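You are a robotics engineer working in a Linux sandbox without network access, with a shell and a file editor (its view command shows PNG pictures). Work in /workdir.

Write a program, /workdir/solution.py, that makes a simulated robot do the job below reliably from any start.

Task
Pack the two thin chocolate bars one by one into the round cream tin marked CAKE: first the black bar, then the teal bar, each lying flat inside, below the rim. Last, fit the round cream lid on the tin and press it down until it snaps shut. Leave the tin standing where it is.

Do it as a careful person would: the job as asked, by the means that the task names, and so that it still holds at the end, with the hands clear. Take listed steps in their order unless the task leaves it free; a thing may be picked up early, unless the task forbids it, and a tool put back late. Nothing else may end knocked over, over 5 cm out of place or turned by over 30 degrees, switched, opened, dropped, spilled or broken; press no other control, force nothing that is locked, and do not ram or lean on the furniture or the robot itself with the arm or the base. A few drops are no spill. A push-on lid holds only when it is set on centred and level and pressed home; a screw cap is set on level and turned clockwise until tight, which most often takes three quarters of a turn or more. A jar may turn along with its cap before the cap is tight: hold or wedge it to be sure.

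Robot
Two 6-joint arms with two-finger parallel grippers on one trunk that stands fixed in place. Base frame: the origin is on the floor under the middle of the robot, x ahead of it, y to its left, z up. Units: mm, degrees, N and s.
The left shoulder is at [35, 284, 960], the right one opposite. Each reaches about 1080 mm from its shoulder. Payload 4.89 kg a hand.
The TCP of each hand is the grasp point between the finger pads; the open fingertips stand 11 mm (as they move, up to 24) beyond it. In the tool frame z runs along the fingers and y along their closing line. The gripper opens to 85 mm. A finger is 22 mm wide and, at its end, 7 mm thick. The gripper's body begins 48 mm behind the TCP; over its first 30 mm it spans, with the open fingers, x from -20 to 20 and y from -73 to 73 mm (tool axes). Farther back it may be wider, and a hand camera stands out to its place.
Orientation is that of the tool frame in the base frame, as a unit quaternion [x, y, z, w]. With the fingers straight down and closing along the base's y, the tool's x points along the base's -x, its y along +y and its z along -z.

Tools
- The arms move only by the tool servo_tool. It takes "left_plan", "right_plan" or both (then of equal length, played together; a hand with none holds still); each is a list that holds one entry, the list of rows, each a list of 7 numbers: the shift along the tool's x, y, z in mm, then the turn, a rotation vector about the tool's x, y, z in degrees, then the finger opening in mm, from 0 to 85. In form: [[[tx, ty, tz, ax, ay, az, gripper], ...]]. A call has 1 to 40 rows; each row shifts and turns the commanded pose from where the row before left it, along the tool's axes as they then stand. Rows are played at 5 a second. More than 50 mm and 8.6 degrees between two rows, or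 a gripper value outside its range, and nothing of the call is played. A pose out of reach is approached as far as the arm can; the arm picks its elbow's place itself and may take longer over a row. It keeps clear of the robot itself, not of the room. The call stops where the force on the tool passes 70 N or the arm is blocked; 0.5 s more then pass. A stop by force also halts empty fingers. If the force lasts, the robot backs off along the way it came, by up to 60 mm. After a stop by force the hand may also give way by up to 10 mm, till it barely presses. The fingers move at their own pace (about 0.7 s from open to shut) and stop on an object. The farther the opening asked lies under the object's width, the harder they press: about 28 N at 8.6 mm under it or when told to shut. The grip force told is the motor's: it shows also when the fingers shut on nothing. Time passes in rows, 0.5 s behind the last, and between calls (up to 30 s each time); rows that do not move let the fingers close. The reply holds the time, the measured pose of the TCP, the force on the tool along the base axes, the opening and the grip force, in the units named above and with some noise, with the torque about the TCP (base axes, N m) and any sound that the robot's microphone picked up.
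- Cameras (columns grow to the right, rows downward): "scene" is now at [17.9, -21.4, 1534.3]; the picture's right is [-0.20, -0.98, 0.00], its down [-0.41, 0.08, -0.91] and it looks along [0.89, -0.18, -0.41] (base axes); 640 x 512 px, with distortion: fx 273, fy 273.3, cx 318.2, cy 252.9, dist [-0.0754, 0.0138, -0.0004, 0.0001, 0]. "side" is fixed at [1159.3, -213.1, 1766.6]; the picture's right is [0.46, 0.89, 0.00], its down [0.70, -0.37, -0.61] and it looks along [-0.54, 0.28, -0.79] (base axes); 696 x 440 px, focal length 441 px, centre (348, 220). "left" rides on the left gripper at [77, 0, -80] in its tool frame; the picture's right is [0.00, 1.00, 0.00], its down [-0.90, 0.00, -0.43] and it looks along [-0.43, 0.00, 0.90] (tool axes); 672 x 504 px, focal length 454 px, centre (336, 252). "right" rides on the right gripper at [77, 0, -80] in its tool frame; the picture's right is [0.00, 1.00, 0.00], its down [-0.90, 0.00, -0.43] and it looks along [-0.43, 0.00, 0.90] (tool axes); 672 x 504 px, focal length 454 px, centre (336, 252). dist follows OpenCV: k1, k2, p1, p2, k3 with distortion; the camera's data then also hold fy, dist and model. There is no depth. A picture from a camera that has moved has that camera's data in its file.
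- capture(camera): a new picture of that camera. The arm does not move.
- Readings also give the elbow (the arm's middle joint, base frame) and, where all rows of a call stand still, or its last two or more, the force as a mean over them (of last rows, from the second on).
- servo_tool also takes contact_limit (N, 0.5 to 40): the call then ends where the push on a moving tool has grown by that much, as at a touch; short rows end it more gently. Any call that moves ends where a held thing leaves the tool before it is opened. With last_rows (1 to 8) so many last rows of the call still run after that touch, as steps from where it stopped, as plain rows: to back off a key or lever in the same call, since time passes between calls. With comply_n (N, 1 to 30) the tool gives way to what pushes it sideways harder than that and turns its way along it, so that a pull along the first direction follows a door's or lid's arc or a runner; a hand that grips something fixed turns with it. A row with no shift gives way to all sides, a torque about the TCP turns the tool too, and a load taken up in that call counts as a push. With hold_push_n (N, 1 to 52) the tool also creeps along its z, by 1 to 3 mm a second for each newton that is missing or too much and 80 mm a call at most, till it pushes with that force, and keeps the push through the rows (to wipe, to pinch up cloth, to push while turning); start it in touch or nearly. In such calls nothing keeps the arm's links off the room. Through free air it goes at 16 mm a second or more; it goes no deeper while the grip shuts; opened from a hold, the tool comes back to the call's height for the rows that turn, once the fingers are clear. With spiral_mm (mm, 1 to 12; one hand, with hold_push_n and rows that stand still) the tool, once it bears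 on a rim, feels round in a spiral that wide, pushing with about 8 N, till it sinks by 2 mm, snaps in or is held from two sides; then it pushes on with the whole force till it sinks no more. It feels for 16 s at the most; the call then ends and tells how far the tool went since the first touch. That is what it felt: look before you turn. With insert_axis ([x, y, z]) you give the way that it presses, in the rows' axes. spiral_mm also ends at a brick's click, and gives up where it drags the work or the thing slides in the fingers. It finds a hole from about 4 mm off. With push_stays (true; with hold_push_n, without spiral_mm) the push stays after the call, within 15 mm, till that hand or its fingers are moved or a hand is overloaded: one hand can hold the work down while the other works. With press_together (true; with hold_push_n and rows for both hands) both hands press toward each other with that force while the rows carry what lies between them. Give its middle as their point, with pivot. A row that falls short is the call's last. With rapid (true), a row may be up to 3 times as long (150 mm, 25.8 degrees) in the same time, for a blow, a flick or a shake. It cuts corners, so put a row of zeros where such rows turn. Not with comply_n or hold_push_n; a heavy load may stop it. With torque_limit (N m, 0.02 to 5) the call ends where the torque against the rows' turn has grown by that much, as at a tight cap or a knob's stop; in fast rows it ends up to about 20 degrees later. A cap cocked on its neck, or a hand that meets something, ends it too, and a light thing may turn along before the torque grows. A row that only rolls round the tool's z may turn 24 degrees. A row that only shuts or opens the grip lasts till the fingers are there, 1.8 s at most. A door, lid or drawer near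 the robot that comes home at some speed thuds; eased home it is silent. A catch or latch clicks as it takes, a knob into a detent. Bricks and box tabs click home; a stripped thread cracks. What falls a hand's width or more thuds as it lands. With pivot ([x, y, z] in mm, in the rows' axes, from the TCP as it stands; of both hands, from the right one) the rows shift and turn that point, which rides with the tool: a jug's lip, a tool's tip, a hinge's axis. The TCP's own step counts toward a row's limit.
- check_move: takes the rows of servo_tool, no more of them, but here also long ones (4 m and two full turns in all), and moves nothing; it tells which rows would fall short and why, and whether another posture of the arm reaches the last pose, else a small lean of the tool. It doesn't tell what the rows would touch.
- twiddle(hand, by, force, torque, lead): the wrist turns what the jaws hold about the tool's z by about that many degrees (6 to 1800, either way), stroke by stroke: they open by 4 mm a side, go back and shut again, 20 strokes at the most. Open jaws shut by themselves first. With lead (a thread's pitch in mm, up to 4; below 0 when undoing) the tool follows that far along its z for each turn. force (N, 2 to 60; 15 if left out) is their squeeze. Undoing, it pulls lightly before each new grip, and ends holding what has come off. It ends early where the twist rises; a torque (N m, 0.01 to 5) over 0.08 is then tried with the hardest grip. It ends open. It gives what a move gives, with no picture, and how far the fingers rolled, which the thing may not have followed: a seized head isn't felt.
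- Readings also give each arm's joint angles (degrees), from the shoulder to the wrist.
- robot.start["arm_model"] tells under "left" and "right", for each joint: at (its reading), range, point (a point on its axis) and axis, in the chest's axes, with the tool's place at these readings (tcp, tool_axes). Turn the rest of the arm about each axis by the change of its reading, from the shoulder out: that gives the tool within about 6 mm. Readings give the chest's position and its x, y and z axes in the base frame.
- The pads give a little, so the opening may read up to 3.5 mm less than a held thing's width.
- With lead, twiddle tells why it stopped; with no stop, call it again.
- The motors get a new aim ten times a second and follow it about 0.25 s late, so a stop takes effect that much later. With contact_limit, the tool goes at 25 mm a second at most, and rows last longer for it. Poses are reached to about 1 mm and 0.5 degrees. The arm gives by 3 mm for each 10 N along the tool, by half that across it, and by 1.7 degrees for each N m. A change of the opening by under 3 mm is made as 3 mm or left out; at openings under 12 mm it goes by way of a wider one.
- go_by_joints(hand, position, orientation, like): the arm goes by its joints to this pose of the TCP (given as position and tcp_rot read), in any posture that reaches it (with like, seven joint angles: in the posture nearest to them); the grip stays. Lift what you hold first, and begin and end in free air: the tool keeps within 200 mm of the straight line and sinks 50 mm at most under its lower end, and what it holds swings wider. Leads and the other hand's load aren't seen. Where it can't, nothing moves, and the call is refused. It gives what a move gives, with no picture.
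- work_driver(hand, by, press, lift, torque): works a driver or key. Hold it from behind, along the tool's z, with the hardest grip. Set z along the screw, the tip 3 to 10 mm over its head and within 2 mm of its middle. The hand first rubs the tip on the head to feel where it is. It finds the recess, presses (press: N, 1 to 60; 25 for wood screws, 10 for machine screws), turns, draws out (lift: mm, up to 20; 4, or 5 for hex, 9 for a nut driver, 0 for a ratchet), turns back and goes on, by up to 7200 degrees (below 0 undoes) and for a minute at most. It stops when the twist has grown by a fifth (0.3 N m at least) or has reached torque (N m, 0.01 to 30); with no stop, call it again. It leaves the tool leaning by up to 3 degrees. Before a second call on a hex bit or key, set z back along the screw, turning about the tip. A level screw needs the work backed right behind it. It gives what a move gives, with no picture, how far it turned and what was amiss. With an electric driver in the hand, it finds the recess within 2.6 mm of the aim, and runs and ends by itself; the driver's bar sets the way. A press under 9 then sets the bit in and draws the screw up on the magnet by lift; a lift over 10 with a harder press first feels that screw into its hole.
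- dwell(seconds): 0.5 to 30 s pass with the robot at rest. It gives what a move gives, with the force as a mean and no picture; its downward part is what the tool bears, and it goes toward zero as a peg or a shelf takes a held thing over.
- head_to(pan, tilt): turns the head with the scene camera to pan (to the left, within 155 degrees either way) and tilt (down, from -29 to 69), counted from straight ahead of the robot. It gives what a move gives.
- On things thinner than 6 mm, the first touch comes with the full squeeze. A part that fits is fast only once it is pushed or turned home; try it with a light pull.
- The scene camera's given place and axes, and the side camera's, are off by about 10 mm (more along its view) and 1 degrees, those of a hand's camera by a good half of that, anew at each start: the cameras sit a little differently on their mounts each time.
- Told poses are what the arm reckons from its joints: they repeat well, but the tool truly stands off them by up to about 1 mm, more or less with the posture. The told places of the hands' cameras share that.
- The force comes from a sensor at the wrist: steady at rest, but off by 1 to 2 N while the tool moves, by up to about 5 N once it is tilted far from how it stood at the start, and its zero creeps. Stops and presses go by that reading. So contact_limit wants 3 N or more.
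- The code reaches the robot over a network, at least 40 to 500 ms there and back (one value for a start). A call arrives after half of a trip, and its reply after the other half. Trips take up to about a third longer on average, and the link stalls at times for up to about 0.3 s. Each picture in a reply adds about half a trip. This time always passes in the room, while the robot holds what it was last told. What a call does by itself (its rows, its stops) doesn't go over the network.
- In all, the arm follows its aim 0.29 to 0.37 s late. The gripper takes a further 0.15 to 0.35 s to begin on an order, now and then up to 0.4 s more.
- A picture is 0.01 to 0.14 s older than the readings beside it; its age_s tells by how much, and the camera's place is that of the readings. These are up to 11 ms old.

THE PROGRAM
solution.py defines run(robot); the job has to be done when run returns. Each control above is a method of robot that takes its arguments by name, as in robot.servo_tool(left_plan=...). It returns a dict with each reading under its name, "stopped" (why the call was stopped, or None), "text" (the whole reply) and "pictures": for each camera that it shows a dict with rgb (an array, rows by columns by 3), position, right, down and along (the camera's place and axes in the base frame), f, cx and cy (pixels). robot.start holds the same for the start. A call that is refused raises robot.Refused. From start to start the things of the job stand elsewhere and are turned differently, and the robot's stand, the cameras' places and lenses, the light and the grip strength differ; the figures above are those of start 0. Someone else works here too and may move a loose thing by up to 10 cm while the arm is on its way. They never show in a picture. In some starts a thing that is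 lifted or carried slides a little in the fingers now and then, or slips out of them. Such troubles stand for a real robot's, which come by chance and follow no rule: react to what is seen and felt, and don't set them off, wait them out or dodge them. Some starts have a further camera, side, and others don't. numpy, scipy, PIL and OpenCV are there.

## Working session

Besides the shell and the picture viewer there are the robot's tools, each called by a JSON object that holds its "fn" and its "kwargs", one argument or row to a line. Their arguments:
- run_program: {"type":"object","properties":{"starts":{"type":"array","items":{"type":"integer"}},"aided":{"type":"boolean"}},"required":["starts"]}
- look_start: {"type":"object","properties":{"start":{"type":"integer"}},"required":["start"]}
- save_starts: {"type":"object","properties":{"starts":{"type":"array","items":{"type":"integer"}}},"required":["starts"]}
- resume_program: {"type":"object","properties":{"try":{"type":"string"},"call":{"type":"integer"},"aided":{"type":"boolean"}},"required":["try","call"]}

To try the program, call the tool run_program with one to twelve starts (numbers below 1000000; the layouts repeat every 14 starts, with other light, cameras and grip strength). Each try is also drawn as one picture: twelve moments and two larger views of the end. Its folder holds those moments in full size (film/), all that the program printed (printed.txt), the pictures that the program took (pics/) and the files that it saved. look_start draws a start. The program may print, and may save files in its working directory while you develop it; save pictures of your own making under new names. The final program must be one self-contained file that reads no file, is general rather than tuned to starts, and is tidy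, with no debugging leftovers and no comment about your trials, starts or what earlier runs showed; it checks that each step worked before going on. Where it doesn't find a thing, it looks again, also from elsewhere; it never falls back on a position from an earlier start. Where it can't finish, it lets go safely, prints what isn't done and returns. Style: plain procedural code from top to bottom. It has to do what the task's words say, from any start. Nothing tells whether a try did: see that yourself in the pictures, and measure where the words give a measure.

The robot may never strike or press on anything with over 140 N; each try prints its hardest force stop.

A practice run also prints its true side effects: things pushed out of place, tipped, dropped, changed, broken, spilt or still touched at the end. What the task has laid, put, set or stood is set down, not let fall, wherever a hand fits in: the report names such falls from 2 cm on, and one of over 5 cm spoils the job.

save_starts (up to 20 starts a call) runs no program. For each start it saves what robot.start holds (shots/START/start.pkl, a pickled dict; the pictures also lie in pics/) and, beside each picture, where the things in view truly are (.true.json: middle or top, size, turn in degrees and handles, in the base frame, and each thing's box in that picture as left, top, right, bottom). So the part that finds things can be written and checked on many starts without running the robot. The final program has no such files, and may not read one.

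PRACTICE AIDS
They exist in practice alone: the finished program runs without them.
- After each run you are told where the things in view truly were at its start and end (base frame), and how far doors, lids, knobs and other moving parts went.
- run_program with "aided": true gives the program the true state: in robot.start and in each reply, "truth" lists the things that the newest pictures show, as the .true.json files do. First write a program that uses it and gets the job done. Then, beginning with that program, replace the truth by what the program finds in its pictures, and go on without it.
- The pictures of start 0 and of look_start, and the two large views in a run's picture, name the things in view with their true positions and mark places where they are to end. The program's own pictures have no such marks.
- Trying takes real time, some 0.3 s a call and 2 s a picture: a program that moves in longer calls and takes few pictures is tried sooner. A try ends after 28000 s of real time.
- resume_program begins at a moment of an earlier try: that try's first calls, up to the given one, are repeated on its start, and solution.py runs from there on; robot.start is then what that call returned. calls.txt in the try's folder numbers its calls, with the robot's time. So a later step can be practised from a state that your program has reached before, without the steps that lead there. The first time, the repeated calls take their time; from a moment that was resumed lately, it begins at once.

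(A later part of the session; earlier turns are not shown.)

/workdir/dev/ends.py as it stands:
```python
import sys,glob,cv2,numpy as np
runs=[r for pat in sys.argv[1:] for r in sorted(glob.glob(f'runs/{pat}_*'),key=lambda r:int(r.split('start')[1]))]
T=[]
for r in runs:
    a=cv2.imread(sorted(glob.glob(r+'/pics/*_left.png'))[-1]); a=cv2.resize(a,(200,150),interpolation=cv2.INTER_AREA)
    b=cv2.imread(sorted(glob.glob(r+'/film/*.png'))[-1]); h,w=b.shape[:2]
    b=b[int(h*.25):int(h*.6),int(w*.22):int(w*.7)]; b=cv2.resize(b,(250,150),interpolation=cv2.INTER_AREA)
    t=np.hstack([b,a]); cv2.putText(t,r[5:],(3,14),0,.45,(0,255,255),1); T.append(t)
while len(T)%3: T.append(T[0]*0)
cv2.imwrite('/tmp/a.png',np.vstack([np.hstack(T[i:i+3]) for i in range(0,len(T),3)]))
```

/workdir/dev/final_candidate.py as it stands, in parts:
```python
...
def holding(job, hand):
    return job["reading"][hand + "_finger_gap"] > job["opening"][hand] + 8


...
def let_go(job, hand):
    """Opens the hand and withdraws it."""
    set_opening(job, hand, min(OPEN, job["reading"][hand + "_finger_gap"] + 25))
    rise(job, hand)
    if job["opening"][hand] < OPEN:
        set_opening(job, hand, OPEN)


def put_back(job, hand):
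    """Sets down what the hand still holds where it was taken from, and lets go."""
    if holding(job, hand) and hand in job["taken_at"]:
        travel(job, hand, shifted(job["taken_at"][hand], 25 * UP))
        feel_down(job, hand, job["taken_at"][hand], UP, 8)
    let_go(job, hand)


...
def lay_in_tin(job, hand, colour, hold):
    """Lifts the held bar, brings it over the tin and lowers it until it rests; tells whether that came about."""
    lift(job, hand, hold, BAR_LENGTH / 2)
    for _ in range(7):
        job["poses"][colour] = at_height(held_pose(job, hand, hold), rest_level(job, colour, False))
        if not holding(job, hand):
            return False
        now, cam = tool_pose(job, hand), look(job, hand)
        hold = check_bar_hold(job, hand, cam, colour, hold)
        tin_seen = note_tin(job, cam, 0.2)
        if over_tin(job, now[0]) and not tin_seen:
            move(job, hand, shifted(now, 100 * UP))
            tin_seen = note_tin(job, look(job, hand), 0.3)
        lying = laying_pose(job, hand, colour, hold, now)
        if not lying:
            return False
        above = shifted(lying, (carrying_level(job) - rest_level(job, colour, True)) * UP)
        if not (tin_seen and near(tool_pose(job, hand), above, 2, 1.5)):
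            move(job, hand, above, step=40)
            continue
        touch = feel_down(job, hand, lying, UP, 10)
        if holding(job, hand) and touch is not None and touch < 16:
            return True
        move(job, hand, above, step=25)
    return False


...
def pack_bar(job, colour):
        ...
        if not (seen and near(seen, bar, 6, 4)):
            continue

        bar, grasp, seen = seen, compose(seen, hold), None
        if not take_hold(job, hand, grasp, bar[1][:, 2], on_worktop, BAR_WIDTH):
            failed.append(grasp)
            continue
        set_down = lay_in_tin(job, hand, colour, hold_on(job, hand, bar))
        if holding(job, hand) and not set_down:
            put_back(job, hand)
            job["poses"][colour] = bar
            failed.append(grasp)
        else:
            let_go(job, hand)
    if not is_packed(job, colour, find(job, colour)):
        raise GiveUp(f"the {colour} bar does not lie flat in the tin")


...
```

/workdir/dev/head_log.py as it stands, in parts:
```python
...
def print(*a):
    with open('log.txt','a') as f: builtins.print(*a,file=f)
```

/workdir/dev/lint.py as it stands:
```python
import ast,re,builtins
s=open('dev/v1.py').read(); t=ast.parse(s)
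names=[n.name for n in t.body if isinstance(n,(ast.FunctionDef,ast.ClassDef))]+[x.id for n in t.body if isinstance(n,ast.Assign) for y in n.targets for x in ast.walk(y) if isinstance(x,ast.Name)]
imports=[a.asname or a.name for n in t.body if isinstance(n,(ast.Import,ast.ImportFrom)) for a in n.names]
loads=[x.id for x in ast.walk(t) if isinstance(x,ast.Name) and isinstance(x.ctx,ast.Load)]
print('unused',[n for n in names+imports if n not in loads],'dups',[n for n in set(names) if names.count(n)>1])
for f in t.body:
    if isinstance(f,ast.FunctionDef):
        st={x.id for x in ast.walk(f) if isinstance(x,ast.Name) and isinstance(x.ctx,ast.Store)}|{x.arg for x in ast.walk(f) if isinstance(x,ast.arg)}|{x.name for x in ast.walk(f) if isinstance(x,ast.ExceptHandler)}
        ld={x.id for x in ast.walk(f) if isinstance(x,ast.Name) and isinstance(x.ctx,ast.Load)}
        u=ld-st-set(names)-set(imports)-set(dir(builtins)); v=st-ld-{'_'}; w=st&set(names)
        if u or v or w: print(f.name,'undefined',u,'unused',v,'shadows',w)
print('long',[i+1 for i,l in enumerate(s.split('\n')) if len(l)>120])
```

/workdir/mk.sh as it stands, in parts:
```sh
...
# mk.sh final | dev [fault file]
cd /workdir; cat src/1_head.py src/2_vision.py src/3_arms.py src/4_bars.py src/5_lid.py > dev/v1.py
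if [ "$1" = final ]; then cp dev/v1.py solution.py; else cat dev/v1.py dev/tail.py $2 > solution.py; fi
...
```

View /tmp/a.png

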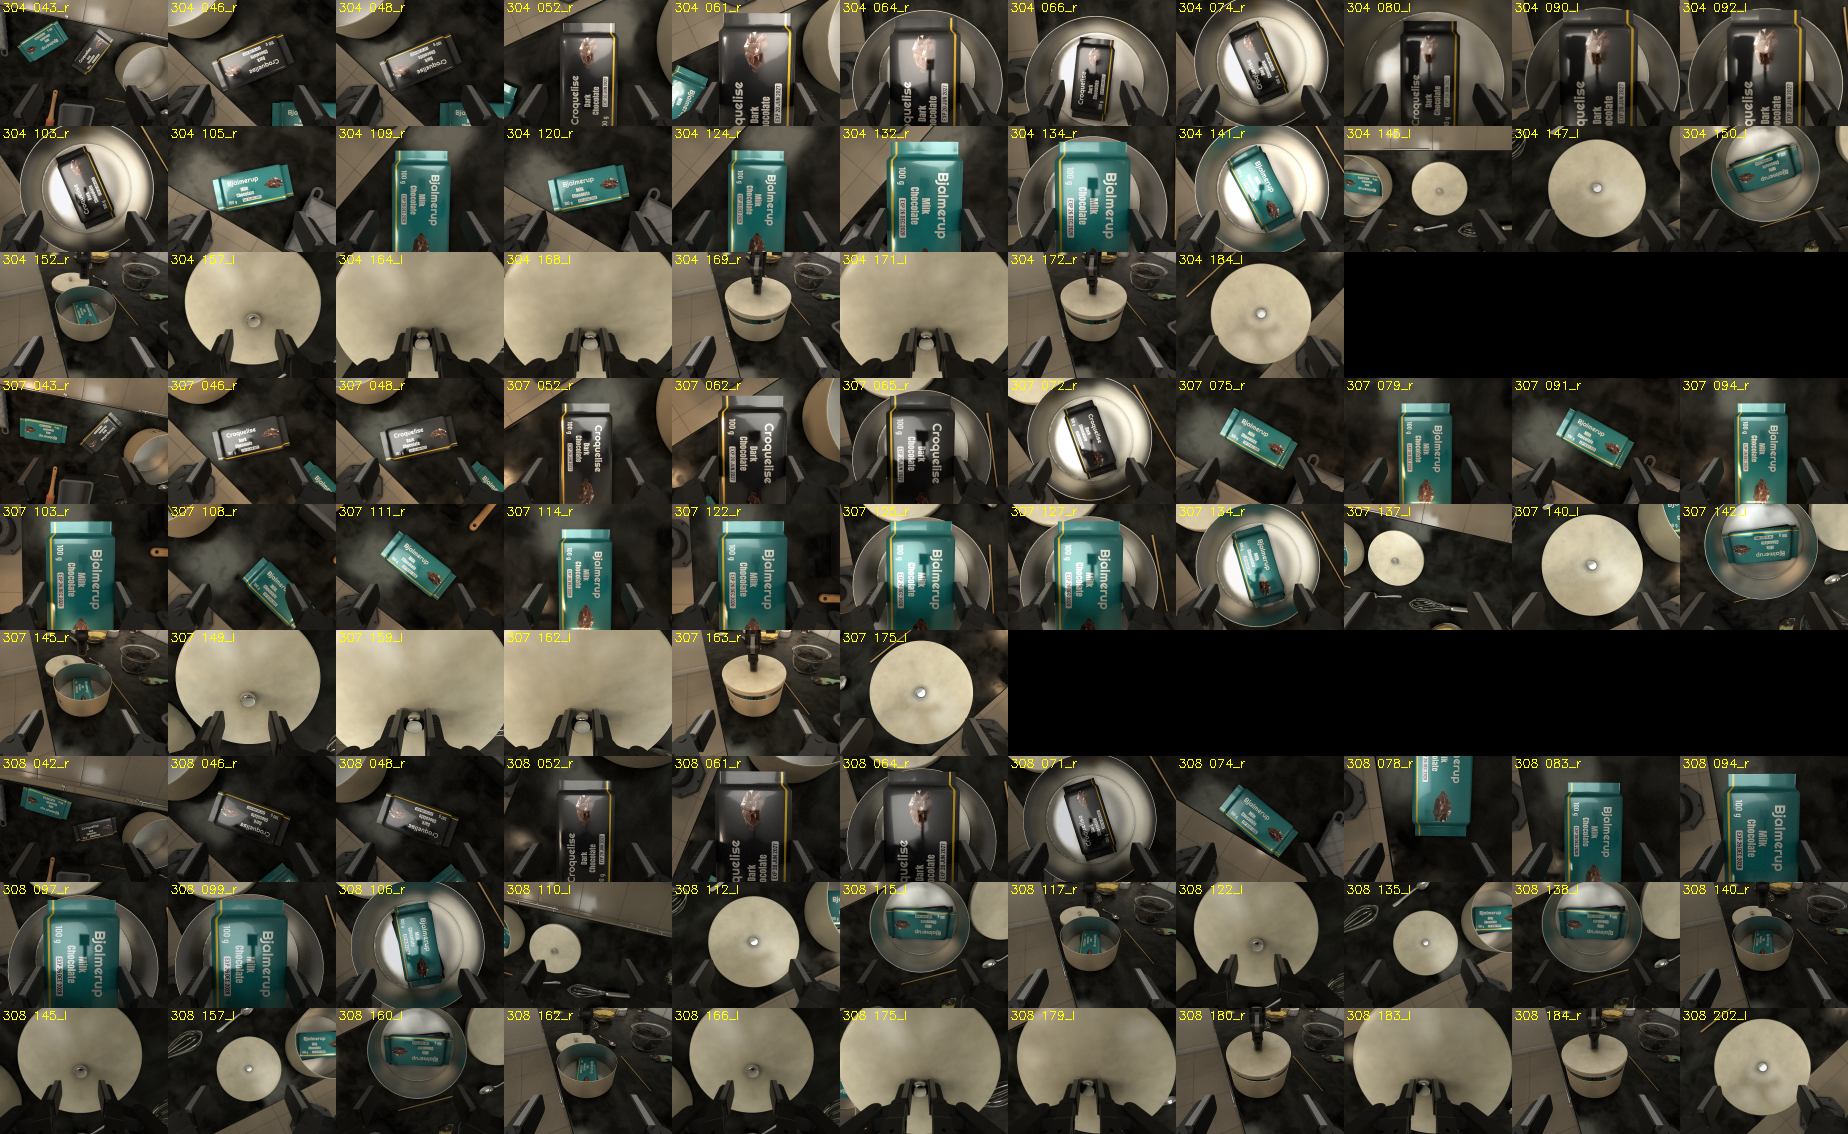

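```bash
cd /workdir && python - <<'E'
p='src/4_bars.py'
s=open(p).read()
old="""        if holding(job, hand) and not set_down:
            put_back(job, hand)
            job["poses"][colour] = bar
            failed.append(grasp)
        else:
            let_go(job, hand)
"""
new="""        if set_down:
            let_go(job, hand)
        elif holding(job, hand):
            put_back(job, hand)
            job["poses"][colour] = bar
            failed.append(grasp)
        else:
            print(f"The {colour} bar has slipped out of the fingers.")
            let_go(job, hand)
"""
assert old in s
open(p,'w').write(s.replace(old,new))
p='src/5_lid.py'
s=open(p).read()
old="""        if not holding(job, hand):
            break
"""
new="""        if not holding(job, hand):
            print("The lid has slipped out of the fingers.")
            break
"""
assert s.count(old)==1
open(p,'w').write(s.replace(old,new))
E
./mk.sh final && python dev/lint.py; md5sum solution.py; cp solution.py dev/final_candidate.py
```

```text
1143 dev/v1.py
unused ['run'] dups []
long []
84f81d1d05916a0bafcf57a49bd04513  solution.py
```

{"fn": "run_program", "kwargs": {
  "starts": [4312,4313,4314,4315,4316,4317,4318,4319,4320,4321,4322,4323]
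}}

```text
start 4312: the program ran to its end; ended at 237 s after 123 calls; force stops 0; side effects: none; picture: runs/021_start4312/film.png
truly, at the start (base frame, mm): chocolate bar middle [820.0, -95.0, 887.0], turned 113.0 degrees; cake box top [809.0, 116.0, 884.0], turned 86.0 degrees; chocolate bar middle [754.0, -289.0, 887.0], turned -98.0 degrees; biscuit tin middle [809.0, 116.0, 922.0], turned 86.0 degrees
truly, at the end (base frame, mm): chocolate bar middle [809.0, 116.0, 891.0], turned 65.0 degrees; cake box top [808.0, 115.0, 884.0], turned 86.0 degrees; chocolate bar middle [808.0, 114.0, 903.0], turned -105.0 degrees; biscuit tin middle [808.0, 115.0, 922.0], turned 86.0 degrees
truly, parts that move: baking cupboard drawer slides from 0 (shut) to 475 (open) mm: 0 at the start, 0 to 0 on the way, 0 at the end; crockery cupboard door turns from 0 (shut) to 108 (open) degrees: 0 at the start, 0 to 0 on the way, 0 at the end
Both bars lie in the tin, and the lid has snapped shut.

start 4313: the program ran to its end; ended at 252 s after 111 calls; force stops 0; side effects: none; picture: runs/021_start4313/film.png
truly, at the start (base frame, mm): chocolate bar middle [680.0, -207.0, 887.0], turned 91.0 degrees; cake box top [753.0, 11.0, 884.0], turned 0.0 degrees; chocolate bar middle [780.0, -300.0, 887.0], turned -90.0 degrees; biscuit tin middle [753.0, 11.0, 922.0], turned 0.0 degrees
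truly, at the end (base frame, mm): chocolate bar middle [752.0, 12.0, 891.0], turned 76.0 degrees; cake box top [752.0, 11.0, 884.0], turned 0.0 degrees; chocolate bar middle [752.0, 9.0, 903.0], turned -82.0 degrees; biscuit tin middle [752.0, 11.0, 922.0], turned 0.0 degrees
truly, parts that move: baking cupboard drawer slides from 0 (shut) to 475 (open) mm: 0 at the start, 0 to 0 on the way, 0 at the end; oven door turns from 0 (shut) to 88 (open) degrees: -0 at the start, -0 to -0 on the way, -0 at the end; crockery cupboard door turns from 0 (shut) to 108 (open) degrees: 0 at the start, 0 to 0 on the way, 0 at the end
Both bars lie in the tin, and the lid has snapped shut.

start 4314: the program ran to its end; ended at 270 s after 115 calls; force stops 0; side effects: none; picture: runs/021_start4314/film.png
truly, at the start (base frame, mm): chocolate bar middle [742.0, -40.0, 887.0], turned 34.0 degrees; cake box top [820.0, 150.0, 884.0], turned -90.0 degrees; chocolate bar middle [721.0, -208.0, 887.0], turned 162.0 degrees; biscuit tin middle [820.0, 150.0, 922.0], turned -90.0 degrees; lid middle [790.0, 390.0, 897.0], turned -90.0 degrees
truly, at the end (base frame, mm): chocolate bar middle [820.0, 151.0, 891.0], turned 42.0 degrees; cake box top [820.0, 150.0, 884.0], turned -90.0 degrees; chocolate bar middle [821.0, 151.0, 903.0], turned 50.0 degrees; biscuit tin middle [820.0, 150.0, 922.0], turned -90.0 degrees; oven glove middle [757.0, -519.0, 894.0], turned -86.0 degrees
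truly, parts that move: baking cupboard drawer slides from 0 (shut) to 475 (open) mm: 0 at the start, 0 to 0 on the way, 0 at the end; crockery cupboard door turns from 0 (shut) to 108 (open) degrees: 0 at the start, 0 to 0 on the way, 0 at the end
Both bars lie in the tin, and the lid has snapped shut.

start 4315: the program ran to its end; ended at 261 s after 114 calls; force stops 0; side effects: none; picture: runs/021_start4315/film.png
truly, at the start (base frame, mm): chocolate bar middle [742.0, -121.0, 887.0], turned 91.0 degrees; cake box top [753.0, 100.0, 884.0], turned 17.0 degrees; chocolate bar middle [780.0, -300.0, 887.0], turned -90.0 degrees; biscuit tin middle [753.0, 100.0, 922.0], turned 17.0 degrees
truly, at the end (base frame, mm): chocolate bar middle [751.0, 100.0, 891.0], turned 91.0 degrees; cake box top [751.0, 99.0, 884.0], turned 16.0 degrees; chocolate bar middle [752.0, 97.0, 903.0], turned -82.0 degrees; biscuit tin middle [751.0, 99.0, 922.0], turned 16.0 degrees
truly, parts that move: baking cupboard drawer slides from 0 (shut) to 475 (open) mm: 0 at the start, 0 to 0 on the way, 0 at the end; oven door turns from 0 (shut) to 88 (open) degrees: -0 at the start, -0 to -0 on the way, -0 at the end; crockery cupboard door turns from 0 (shut) to 108 (open) degrees: 0 at the start, 0 to 0 on the way, 0 at the end
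Both bars lie in the tin, and the lid has snapped shut.

start 4316: the program ran to its end; ended at 254 s after 121 calls; force stops 0; side effects: none; picture: runs/021_start4316/film.png
truly, at the start (base frame, mm): chocolate bar middle [701.0, -116.0, 887.0], turned 102.0 degrees; cake box top [744.0, 110.0, 884.0], turned 88.0 degrees; chocolate bar middle [763.0, -317.0, 887.0], turned -145.0 degrees; biscuit tin middle [744.0, 110.0, 922.0], turned 88.0 degrees
truly, at the end (base frame, mm): chocolate bar middle [744.0, 110.0, 891.0], turned 102.0 degrees; cake box top [744.0, 110.0, 884.0], turned 88.0 degrees; chocolate bar middle [744.0, 109.0, 903.0], turned -90.0 degrees; biscuit tin middle [744.0, 110.0, 922.0], turned 88.0 degrees; oven glove middle [706.0, -569.0, 894.0], turned -86.0 degrees
truly, parts that move: baking cupboard drawer slides from 0 (shut) to 475 (open) mm: 0 at the start, 0 to 0 on the way, 0 at the end; oven door turns from 0 (shut) to 88 (open) degrees: -0 at the start, -0 to -0 on the way, -0 at the end; crockery cupboard door turns from 0 (shut) to 108 (open) degrees: 0 at the start, 0 to 0 on the way, 0 at the end
Both bars lie in the tin, and the lid has snapped shut.

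start 4317: the program ran to its end; ended at 254 s after 116 calls; force stops 0; side effects: none; picture: runs/021_start4317/film.png
truly, at the start (base frame, mm): chocolate bar middle [853.0, -94.0, 887.0], turned 146.0 degrees; cake box top [829.0, 109.0, 884.0], turned 1.0 degrees; chocolate bar middle [827.0, -290.0, 887.0], turned 178.0 degrees; biscuit tin middle [829.0, 109.0, 922.0], turned 1.0 degrees
truly, at the end (base frame, mm): chocolate bar middle [828.0, 109.0, 891.0], turned -166.0 degrees; cake box top [830.0, 109.0, 884.0], turned 1.0 degrees; chocolate bar middle [829.0, 109.0, 903.0], turned -160.0 degrees; biscuit tin middle [830.0, 109.0, 922.0], turned 1.0 degrees
truly, parts that move: baking cupboard drawer slides from 0 (shut) to 475 (open) mm: 0 at the start, 0 to 0 on the way, 0 at the end; oven door turns from 0 (shut) to 88 (open) degrees: -0 at the start, -0 to -0 on the way, -0 at the end; crockery cupboard door turns from 0 (shut) to 108 (open) degrees: 0 at the start, 0 to 0 on the way, 0 at the end
Both bars lie in the tin, and the lid has snapped shut.

start 4318: the program ran to its end; ended at 247 s after 114 calls; force stops 0; side effects: none; picture: runs/021_start4318/film.png
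truly, at the start (base frame, mm): chocolate bar middle [684.0, -103.0, 887.0], turned -178.0 degrees; cake box top [720.0, 139.0, 884.0], turned -8.0 degrees; chocolate bar middle [747.0, -249.0, 887.0], turned -21.0 degrees; biscuit tin middle [720.0, 139.0, 922.0], turned -8.0 degrees
truly, at the end (base frame, mm): chocolate bar middle [719.0, 139.0, 891.0], turned -162.0 degrees; cake box top [719.0, 139.0, 884.0], turned -9.0 degrees; chocolate bar middle [719.0, 138.0, 903.0], turned -85.0 degrees; biscuit tin middle [719.0, 139.0, 922.0], turned -9.0 degrees; oven glove middle [707.0, -519.0, 894.0], turned -86.0 degrees
truly, parts that move: baking cupboard drawer slides from 0 (shut) to 475 (open) mm: 0 at the start, 0 to 0 on the way, 0 at the end; oven door turns from 0 (shut) to 88 (open) degrees: -0 at the start, -0 to -0 on the way, -0 at the end; crockery cupboard door turns from 0 (shut) to 108 (open) degrees: 0 at the start, 0 to 0 on the way, 0 at the end
Both bars lie in the tin, and the lid has snapped shut.

start 4319: the program ran to its end; ended at 231 s after 119 calls; force stops 0; side effects: none; picture: runs/021_start4319/film.png
truly, at the start (base frame, mm): chocolate bar middle [800.0, -71.0, 887.0], turned 35.0 degrees; cake box top [820.0, 150.0, 884.0], turned -90.0 degrees; chocolate bar middle [813.0, -246.0, 887.0], turned 5.0 degrees; biscuit tin middle [820.0, 150.0, 922.0], turned -90.0 degrees
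truly, at the end (base frame, mm): chocolate bar middle [820.0, 150.0, 891.0], turned 43.0 degrees; cake box top [820.0, 150.0, 884.0], turned -90.0 degrees; chocolate bar middle [820.0, 151.0, 903.0], turned 41.0 degrees; biscuit tin middle [820.0, 150.0, 922.0], turned -90.0 degrees; oven glove middle [756.0, -519.0, 894.0], turned -86.0 degrees
truly, parts that move: baking cupboard drawer slides from 0 (shut) to 475 (open) mm: 0 at the start, 0 to 0 on the way, 0 at the end; oven door turns from 0 (shut) to 88 (open) degrees: -0 at the start, -0 to -0 on the way, -0 at the end; crockery cupboard door turns from 0 (shut) to 108 (open) degrees: 0 at the start, 0 to 0 on the way, 0 at the end
Both bars lie in the tin, and the lid has snapped shut.

start 4320: the program ran to its end; ended at 243 s after 122 calls; force stops 0; side effects: none; picture: runs/021_start4320/film.png
truly, at the start (base frame, mm): chocolate bar middle [730.0, -95.0, 887.0], turned 42.0 degrees; cake box top [820.0, 100.0, 884.0], turned -90.0 degrees; chocolate bar middle [746.0, -278.0, 887.0], turned 6.0 degrees; biscuit tin middle [820.0, 100.0, 922.0], turned -90.0 degrees; lid middle [790.0, 340.0, 897.0], turned -90.0 degrees
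truly, at the end (base frame, mm): chocolate bar middle [820.0, 101.0, 891.0], turned 65.0 degrees; cake box top [820.0, 100.0, 884.0], turned -90.0 degrees; chocolate bar middle [819.0, 100.0, 903.0], turned -114.0 degrees; biscuit tin middle [820.0, 100.0, 922.0], turned -90.0 degrees
truly, parts that move: baking cupboard drawer slides from 0 (shut) to 475 (open) mm: 0 at the start, 0 to 0 on the way, 0 at the end; oven door turns from 0 (shut) to 88 (open) degrees: -0 at the start, -0 to -0 on the way, -0 at the end; crockery cupboard door turns from 0 (shut) to 108 (open) degrees: 0 at the start, 0 to 0 on the way, 0 at the end
Both bars lie in the tin, and the lid has snapped shut.

start 4321: the program ran to its end; ended at 289 s after 139 calls; force stops 0; side effects: none; picture: runs/021_start4321/film.png
truly, at the start (base frame, mm): chocolate bar middle [794.0, -182.0, 887.0], turned 180.0 degrees; cake box top [814.0, 49.0, 884.0], turned 80.0 degrees; chocolate bar middle [741.0, -367.0, 887.0], turned 82.0 degrees; biscuit tin middle [814.0, 49.0, 922.0], turned 80.0 degrees
truly, at the end (base frame, mm): chocolate bar middle [816.0, 52.0, 891.0], turned -170.0 degrees; cake box top [816.0, 53.0, 884.0], turned 80.0 degrees; chocolate bar middle [817.0, 52.0, 903.0], turned 82.0 degrees; biscuit tin middle [816.0, 53.0, 922.0], turned 80.0 degrees
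truly, parts that move: baking cupboard drawer slides from 0 (shut) to 475 (open) mm: 0 at the start, 0 to 0 on the way, 0 at the end; oven door turns from 0 (shut) to 88 (open) degrees: -0 at the start, -0 to -0 on the way, -0 at the end; crockery cupboard door turns from 0 (shut) to 108 (open) degrees: 0 at the start, 0 to 0 on the way, 0 at the end
The black bar has slipped out of the fingers.
Both bars lie in the tin, and the lid has snapped shut.

start 4322: the program ran to its end; ended at 324 s after 148 calls; force stops 0; side effects: none; picture: runs/021_start4322/film.png
truly, at the start (base frame, mm): chocolate bar middle [748.0, -131.0, 887.0], turned 155.0 degrees; cake box top [768.0, 67.0, 884.0], turned 100.0 degrees; chocolate bar middle [742.0, -307.0, 887.0], turned -48.0 degrees; biscuit tin middle [768.0, 67.0, 922.0], turned 100.0 degrees
truly, at the end (base frame, mm): chocolate bar middle [768.0, 68.0, 891.0], turned 92.0 degrees; cake box top [768.0, 67.0, 884.0], turned 100.0 degrees; chocolate bar middle [768.0, 66.0, 903.0], turned -102.0 degrees; biscuit tin middle [768.0, 67.0, 922.0], turned 100.0 degrees
truly, parts that move: baking cupboard drawer slides from 0 (shut) to 475 (open) mm: 0 at the start, 0 to 0 on the way, 0 at the end; oven door turns from 0 (shut) to 88 (open) degrees: -0 at the start, -0 to -0 on the way, -0 at the end; crockery cupboard door turns from 0 (shut) to 108 (open) degrees: 0 at the start, 0 to 0 on the way, 0 at the end
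The teal bar has slipped out of the fingers.
The lid has slipped out of the fingers.
Both bars lie in the tin, and the lid has snapped shut.

start 4323: the program ran to its end; ended at 248 s after 114 calls; force stops 0; side effects: none; picture: runs/021_start4323/film.png
truly, at the start (base frame, mm): chocolate bar middle [761.0, -147.0, 887.0], turned -120.0 degrees; cake box top [781.0, 74.0, 884.0], turned 10.0 degrees; chocolate bar middle [768.0, -326.0, 887.0], turned 4.0 degrees; biscuit tin middle [781.0, 74.0, 922.0], turned 10.0 degrees
truly, at the end (base frame, mm): chocolate bar middle [781.0, 73.0, 891.0], turned -96.0 degrees; cake box top [781.0, 74.0, 884.0], turned 10.0 degrees; chocolate bar middle [781.0, 75.0, 903.0], turned 84.0 degrees; biscuit tin middle [781.0, 74.0, 922.0], turned 10.0 degrees
truly, parts that move: baking cupboard drawer slides from 0 (shut) to 475 (open) mm: 0 at the start, 0 to 0 on the way, 0 at the end; oven door turns from 0 (shut) to 88 (open) degrees: -0 at the start, -0 to -0 on the way, -0 at the end; crockery cupboard door turns from 0 (shut) to 108 (open) degrees: 0 at the start, 0 to 0 on the way, 0 at the end
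Both bars lie in the tin, and the lid has snapped shut.
```

```bash
cd /workdir && python dev/ends.py 021
```

```text
(no output)
```

View /tmp/a.png

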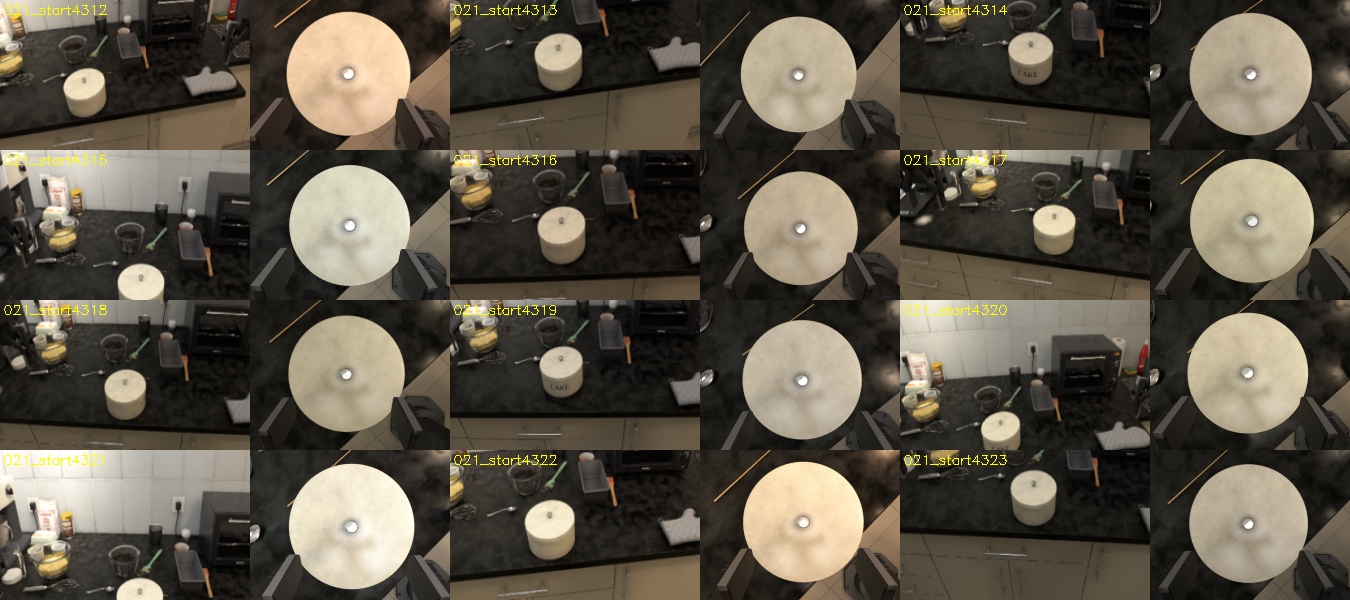

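{"fn": "run_program", "kwargs": {
  "starts": [81212,81213,90417,123456,234567,345678,456789,567890,678901,789012,890123,901234]
}}

```text
start 81212: the program ran to its end; ended at 299 s after 130 calls; force stops 0; side effects: none; picture: runs/022_start81212/film.png
truly, at the start (base frame, mm): chocolate bar middle [830.0, -70.0, 887.0], turned -90.0 degrees; cake box top [775.0, 145.0, 884.0], turned 92.0 degrees; chocolate bar middle [850.0, -260.0, 887.0], turned -70.0 degrees; biscuit tin middle [775.0, 145.0, 922.0], turned 92.0 degrees
truly, at the end (base frame, mm): chocolate bar middle [775.0, 143.0, 891.0], turned -97.0 degrees; cake box top [775.0, 144.0, 884.0], turned 92.0 degrees; chocolate bar middle [774.0, 144.0, 903.0], turned -101.0 degrees; biscuit tin middle [775.0, 144.0, 922.0], turned 92.0 degrees
truly, parts that move: baking cupboard drawer slides from 0 (shut) to 475 (open) mm: 0 at the start, 0 to 0 on the way, 0 at the end; oven door turns from 0 (shut) to 88 (open) degrees: -0 at the start, -0 to -0 on the way, -0 at the end; crockery cupboard door turns from 0 (shut) to 108 (open) degrees: 0 at the start, 0 to 0 on the way, 0 at the end
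The black bar has slipped out of the fingers.
Both bars lie in the tin, and the lid has snapped shut.

start 81213: the program ran to its end; ended at 239 s after 116 calls; force stops 0; side effects: none; picture: runs/022_start81213/film.png
truly, at the start (base frame, mm): chocolate bar middle [756.0, -89.0, 887.0], turned -32.0 degrees; cake box top [796.0, 122.0, 884.0], turned -86.0 degrees; chocolate bar middle [780.0, -300.0, 887.0], turned -90.0 degrees; biscuit tin middle [796.0, 122.0, 922.0], turned -86.0 degrees; lid middle [790.0, 340.0, 897.0], turned -90.0 degrees
truly, at the end (base frame, mm): chocolate bar middle [795.0, 122.0, 891.0], turned -104.0 degrees; cake box top [795.0, 122.0, 884.0], turned -86.0 degrees; chocolate bar middle [796.0, 121.0, 903.0], turned -106.0 degrees; biscuit tin middle [795.0, 122.0, 922.0], turned -86.0 degrees
truly, parts that move: baking cupboard drawer slides from 0 (shut) to 475 (open) mm: 0 at the start, 0 to 0 on the way, 0 at the end; oven door turns from 0 (shut) to 88 (open) degrees: -0 at the start, -0 to -0 on the way, -0 at the end; crockery cupboard door turns from 0 (shut) to 108 (open) degrees: 0 at the start, 0 to 0 on the way, 0 at the end
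Both bars lie in the tin, and the lid has snapped shut.

start 90417: the program ran to its end; ended at 373 s after 151 calls; force stops 0; side effects: none; picture: runs/022_start90417/film.png
truly, at the start (base frame, mm): chocolate bar middle [853.0, -94.0, 887.0], turned 146.0 degrees; cake box top [829.0, 109.0, 884.0], turned 1.0 degrees; chocolate bar middle [827.0, -290.0, 887.0], turned 178.0 degrees; biscuit tin middle [829.0, 109.0, 922.0], turned 1.0 degrees
truly, at the end (base frame, mm): chocolate bar middle [828.0, 109.0, 891.0], turned -171.0 degrees; cake box top [829.0, 109.0, 884.0], turned 1.0 degrees; chocolate bar middle [828.0, 108.0, 903.0], turned -160.0 degrees; biscuit tin middle [829.0, 109.0, 922.0], turned 1.0 degrees
truly, parts that move: baking cupboard drawer slides from 0 (shut) to 475 (open) mm: 0 at the start, 0 to 0 on the way, 0 at the end; oven door turns from 0 (shut) to 88 (open) degrees: -0 at the start, -0 to -0 on the way, -0 at the end; crockery cupboard door turns from 0 (shut) to 108 (open) degrees: 0 at the start, 0 to 0 on the way, 0 at the end
The black bar has slipped out of the fingers.
The black bar has slipped out of the fingers.
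Both bars lie in the tin, and the lid has snapped shut.

start 123456: the program ran to its end; ended at 266 s after 111 calls; force stops 0; side effects: none; picture: runs/022_start123456/film.png
truly, at the start (base frame, mm): chocolate bar middle [701.0, -116.0, 887.0], turned 102.0 degrees; cake box top [744.0, 110.0, 884.0], turned 88.0 degrees; chocolate bar middle [763.0, -317.0, 887.0], turned -145.0 degrees; biscuit tin middle [744.0, 110.0, 922.0], turned 88.0 degrees; lid middle [740.0, 340.0, 897.0], turned -90.0 degrees
truly, at the end (base frame, mm): chocolate bar middle [745.0, 111.0, 891.0], turned 78.0 degrees; cake box top [744.0, 110.0, 884.0], turned 88.0 degrees; chocolate bar middle [745.0, 110.0, 903.0], turned -89.0 degrees; biscuit tin middle [744.0, 110.0, 922.0], turned 88.0 degrees; oven glove middle [707.0, -569.0, 894.0], turned -86.0 degrees
truly, parts that move: baking cupboard drawer slides from 0 (shut) to 475 (open) mm: 0 at the start, 0 to 0 on the way, 0 at the end; oven door turns from 0 (shut) to 88 (open) degrees: -0 at the start, -0 to -0 on the way, -0 at the end; crockery cupboard door turns from 0 (shut) to 108 (open) degrees: 0 at the start, 0 to 0 on the way, 0 at the end
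Both bars lie in the tin, and the lid has snapped shut.

start 234567: the program ran to its end; ended at 391 s after 184 calls; force stops 0; side effects: none; picture: runs/022_start234567/film.png
truly, at the start (base frame, mm): chocolate bar middle [761.0, -147.0, 887.0], turned -120.0 degrees; cake box top [781.0, 74.0, 884.0], turned 10.0 degrees; chocolate bar middle [768.0, -326.0, 887.0], turned 4.0 degrees; biscuit tin middle [781.0, 74.0, 922.0], turned 10.0 degrees
truly, at the end (base frame, mm): chocolate bar middle [781.0, 74.0, 891.0], turned -96.0 degrees; cake box top [781.0, 73.0, 884.0], turned 10.0 degrees; chocolate bar middle [781.0, 74.0, 903.0], turned 93.0 degrees; biscuit tin middle [781.0, 73.0, 922.0], turned 10.0 degrees
truly, parts that move: baking cupboard drawer slides from 0 (shut) to 475 (open) mm: 0 at the start, 0 to 0 on the way, 0 at the end; oven door turns from 0 (shut) to 88 (open) degrees: -0 at the start, -0 to -0 on the way, -0 at the end; crockery cupboard door turns from 0 (shut) to 108 (open) degrees: 0 at the start, 0 to 0 on the way, 0 at the end
The teal bar has slipped out of the fingers.
The teal bar has slipped out of the fingers.
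The teal bar has slipped out of the fingers.
The lid has slipped out of the fingers.
Both bars lie in the tin, and the lid has snapped shut.

start 345678: the program ran to its end; ended at 266 s after 118 calls; force stops 0; side effects: none; picture: runs/022_start345678/film.png
truly, at the start (base frame, mm): chocolate bar middle [701.0, -116.0, 887.0], turned 102.0 degrees; cake box top [744.0, 110.0, 884.0], turned 88.0 degrees; chocolate bar middle [763.0, -317.0, 887.0], turned -145.0 degrees; biscuit tin middle [744.0, 110.0, 922.0], turned 88.0 degrees
truly, at the end (base frame, mm): chocolate bar middle [743.0, 112.0, 891.0], turned 78.0 degrees; chocolate bar middle [744.0, 109.0, 903.0], turned -90.0 degrees; biscuit tin middle [743.0, 110.0, 922.0], turned 88.0 degrees; oven glove middle [706.0, -569.0, 894.0], turned -86.0 degrees
truly, parts that move: baking cupboard drawer slides from 0 (shut) to 475 (open) mm: 0 at the start, 0 to 0 on the way, 0 at the end; oven door turns from 0 (shut) to 88 (open) degrees: -0 at the start, -0 to -0 on the way, -0 at the end
Both bars lie in the tin, and the lid has snapped shut.

start 456789: the program ran to its end; ended at 238 s after 117 calls; force stops 0; side effects: none; picture: runs/022_start456789/film.png
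truly, at the start (base frame, mm): chocolate bar middle [761.0, -147.0, 887.0], turned -120.0 degrees; cake box top [781.0, 74.0, 884.0], turned 10.0 degrees; chocolate bar middle [768.0, -326.0, 887.0], turned 4.0 degrees; biscuit tin middle [781.0, 74.0, 922.0], turned 10.0 degrees; lid middle [790.0, 340.0, 897.0], turned -90.0 degrees
truly, at the end (base frame, mm): chocolate bar middle [782.0, 73.0, 891.0], turned -96.0 degrees; cake box top [781.0, 74.0, 884.0], turned 10.0 degrees; chocolate bar middle [782.0, 75.0, 903.0], turned 84.0 degrees; biscuit tin middle [781.0, 74.0, 922.0], turned 10.0 degrees
truly, parts that move: baking cupboard drawer slides from 0 (shut) to 475 (open) mm: 0 at the start, 0 to 0 on the way, 0 at the end; oven door turns from 0 (shut) to 88 (open) degrees: -0 at the start, -0 to -0 on the way, -0 at the end; crockery cupboard door turns from 0 (shut) to 108 (open) degrees: 0 at the start, 0 to 0 on the way, 0 at the end
Both bars lie in the tin, and the lid has snapped shut.

start 567890: the program ran to its end; ended at 319 s after 131 calls; force stops 0; side effects: none; picture: runs/022_start567890/film.png
truly, at the start (base frame, mm): chocolate bar middle [730.0, -95.0, 887.0], turned 42.0 degrees; cake box top [820.0, 100.0, 884.0], turned -90.0 degrees; chocolate bar middle [746.0, -278.0, 887.0], turned 6.0 degrees; biscuit tin middle [820.0, 100.0, 922.0], turned -90.0 degrees
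truly, at the end (base frame, mm): chocolate bar middle [820.0, 101.0, 891.0], turned 66.0 degrees; cake box top [820.0, 100.0, 884.0], turned -90.0 degrees; chocolate bar middle [820.0, 99.0, 903.0], turned -106.0 degrees; biscuit tin middle [820.0, 100.0, 922.0], turned -90.0 degrees
truly, parts that move: baking cupboard drawer slides from 0 (shut) to 475 (open) mm: 0 at the start, 0 to 0 on the way, 0 at the end; oven door turns from 0 (shut) to 88 (open) degrees: -0 at the start, -0 to -0 on the way, -0 at the end; crockery cupboard door turns from 0 (shut) to 108 (open) degrees: 0 at the start, 0 to 0 on the way, 0 at the end
The lid has slipped out of the fingers.
Both bars lie in the tin, and the lid has snapped shut.

start 678901: the program ran to its end; ended at 246 s after 123 calls; force stops 0; side effects: none; picture: runs/022_start678901/film.png
truly, at the start (base frame, mm): chocolate bar middle [756.0, -89.0, 887.0], turned -32.0 degrees; cake box top [796.0, 122.0, 884.0], turned -86.0 degrees; chocolate bar middle [780.0, -300.0, 887.0], turned -90.0 degrees; biscuit tin middle [796.0, 122.0, 922.0], turned -86.0 degrees; lid middle [790.0, 340.0, 897.0], turned -90.0 degrees
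truly, at the end (base frame, mm): chocolate bar middle [796.0, 122.0, 891.0], turned -103.0 degrees; cake box top [796.0, 122.0, 884.0], turned -86.0 degrees; chocolate bar middle [796.0, 122.0, 903.0], turned -106.0 degrees; biscuit tin middle [796.0, 122.0, 922.0], turned -86.0 degrees
truly, parts that move: baking cupboard drawer slides from 0 (shut) to 475 (open) mm: 0 at the start, 0 to 0 on the way, 0 at the end; oven door turns from 0 (shut) to 88 (open) degrees: -0 at the start, -0 to -0 on the way, -0 at the end; crockery cupboard door turns from 0 (shut) to 108 (open) degrees: 0 at the start, 0 to 0 on the way, 0 at the end
Both bars lie in the tin, and the lid has snapped shut.

start 789012: the program ran to its end; ended at 265 s after 118 calls; force stops 0; side effects: none; picture: runs/022_start789012/film.png
truly, at the start (base frame, mm): chocolate bar middle [820.0, -95.0, 887.0], turned 113.0 degrees; cake box top [809.0, 116.0, 884.0], turned 86.0 degrees; chocolate bar middle [754.0, -289.0, 887.0], turned -98.0 degrees; biscuit tin middle [809.0, 116.0, 922.0], turned 86.0 degrees
truly, at the end (base frame, mm): chocolate bar middle [809.0, 117.0, 891.0], turned 113.0 degrees; cake box top [809.0, 116.0, 884.0], turned 86.0 degrees; chocolate bar middle [808.0, 114.0, 903.0], turned -106.0 degrees; biscuit tin middle [809.0, 116.0, 922.0], turned 86.0 degrees
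truly, parts that move: baking cupboard drawer slides from 0 (shut) to 475 (open) mm: 0 at the start, 0 to 0 on the way, 0 at the end; crockery cupboard door turns from 0 (shut) to 108 (open) degrees: 0 at the start, 0 to 0 on the way, 0 at the end
Both bars lie in the tin, and the lid has snapped shut.

start 890123: the program ran to its end; ended at 486 s after 211 calls; force stops 0; side effects: none; picture: runs/022_start890123/film.png
truly, at the start (base frame, mm): chocolate bar middle [742.0, -121.0, 887.0], turned 91.0 degrees; cake box top [753.0, 100.0, 884.0], turned 17.0 degrees; chocolate bar middle [780.0, -300.0, 887.0], turned -90.0 degrees; biscuit tin middle [753.0, 100.0, 922.0], turned 17.0 degrees; lid middle [790.0, 340.0, 897.0], turned -90.0 degrees
truly, at the end (base frame, mm): chocolate bar middle [751.0, 102.0, 891.0], turned 93.0 degrees; chocolate bar middle [751.0, 99.0, 903.0], turned -82.0 degrees; biscuit tin middle [751.0, 100.0, 922.0], turned 17.0 degrees
truly, parts that move: baking cupboard drawer slides from 0 (shut) to 475 (open) mm: 0 at the start, 0 to 0 on the way, 0 at the end; oven door turns from 0 (shut) to 88 (open) degrees: -0 at the start, -0 to -0 on the way, -0 at the end; crockery cupboard door turns from 0 (shut) to 108 (open) degrees: 0 at the start, 0 to 0 on the way, 0 at the end
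The black bar has slipped out of the fingers.
The black bar has slipped out of the fingers.
The black bar has slipped out of the fingers.
The black bar has slipped out of the fingers.
The teal bar has slipped out of the fingers.
The lid has slipped out of the fingers.
Both bars lie in the tin, and the lid has snapped shut.

start 901234: the program ran to its end; ended at 295 s after 116 calls; force stops 0; side effects: none; picture: runs/022_start901234/film.png
truly, at the start (base frame, mm): chocolate bar middle [830.0, -70.0, 887.0], turned -90.0 degrees; cake box top [775.0, 145.0, 884.0], turned 92.0 degrees; chocolate bar middle [850.0, -260.0, 887.0], turned -70.0 degrees; biscuit tin middle [775.0, 145.0, 922.0], turned 92.0 degrees
truly, at the end (base frame, mm): chocolate bar middle [775.0, 145.0, 891.0], turned -106.0 degrees; cake box top [775.0, 145.0, 884.0], turned 92.0 degrees; chocolate bar middle [775.0, 145.0, 903.0], turned -93.0 degrees; biscuit tin middle [775.0, 145.0, 922.0], turned 92.0 degrees
truly, parts that move: baking cupboard drawer slides from 0 (shut) to 475 (open) mm: 0 at the start, 0 to 0 on the way, 0 at the end; oven door turns from 0 (shut) to 88 (open) degrees: -0 at the start, -0 to -0 on the way, -0 at the end; crockery cupboard door turns from 0 (shut) to 108 (open) degrees: 0 at the start, 0 to 0 on the way, 0 at the end
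Both bars lie in the tin, and the lid has snapped shut.
```

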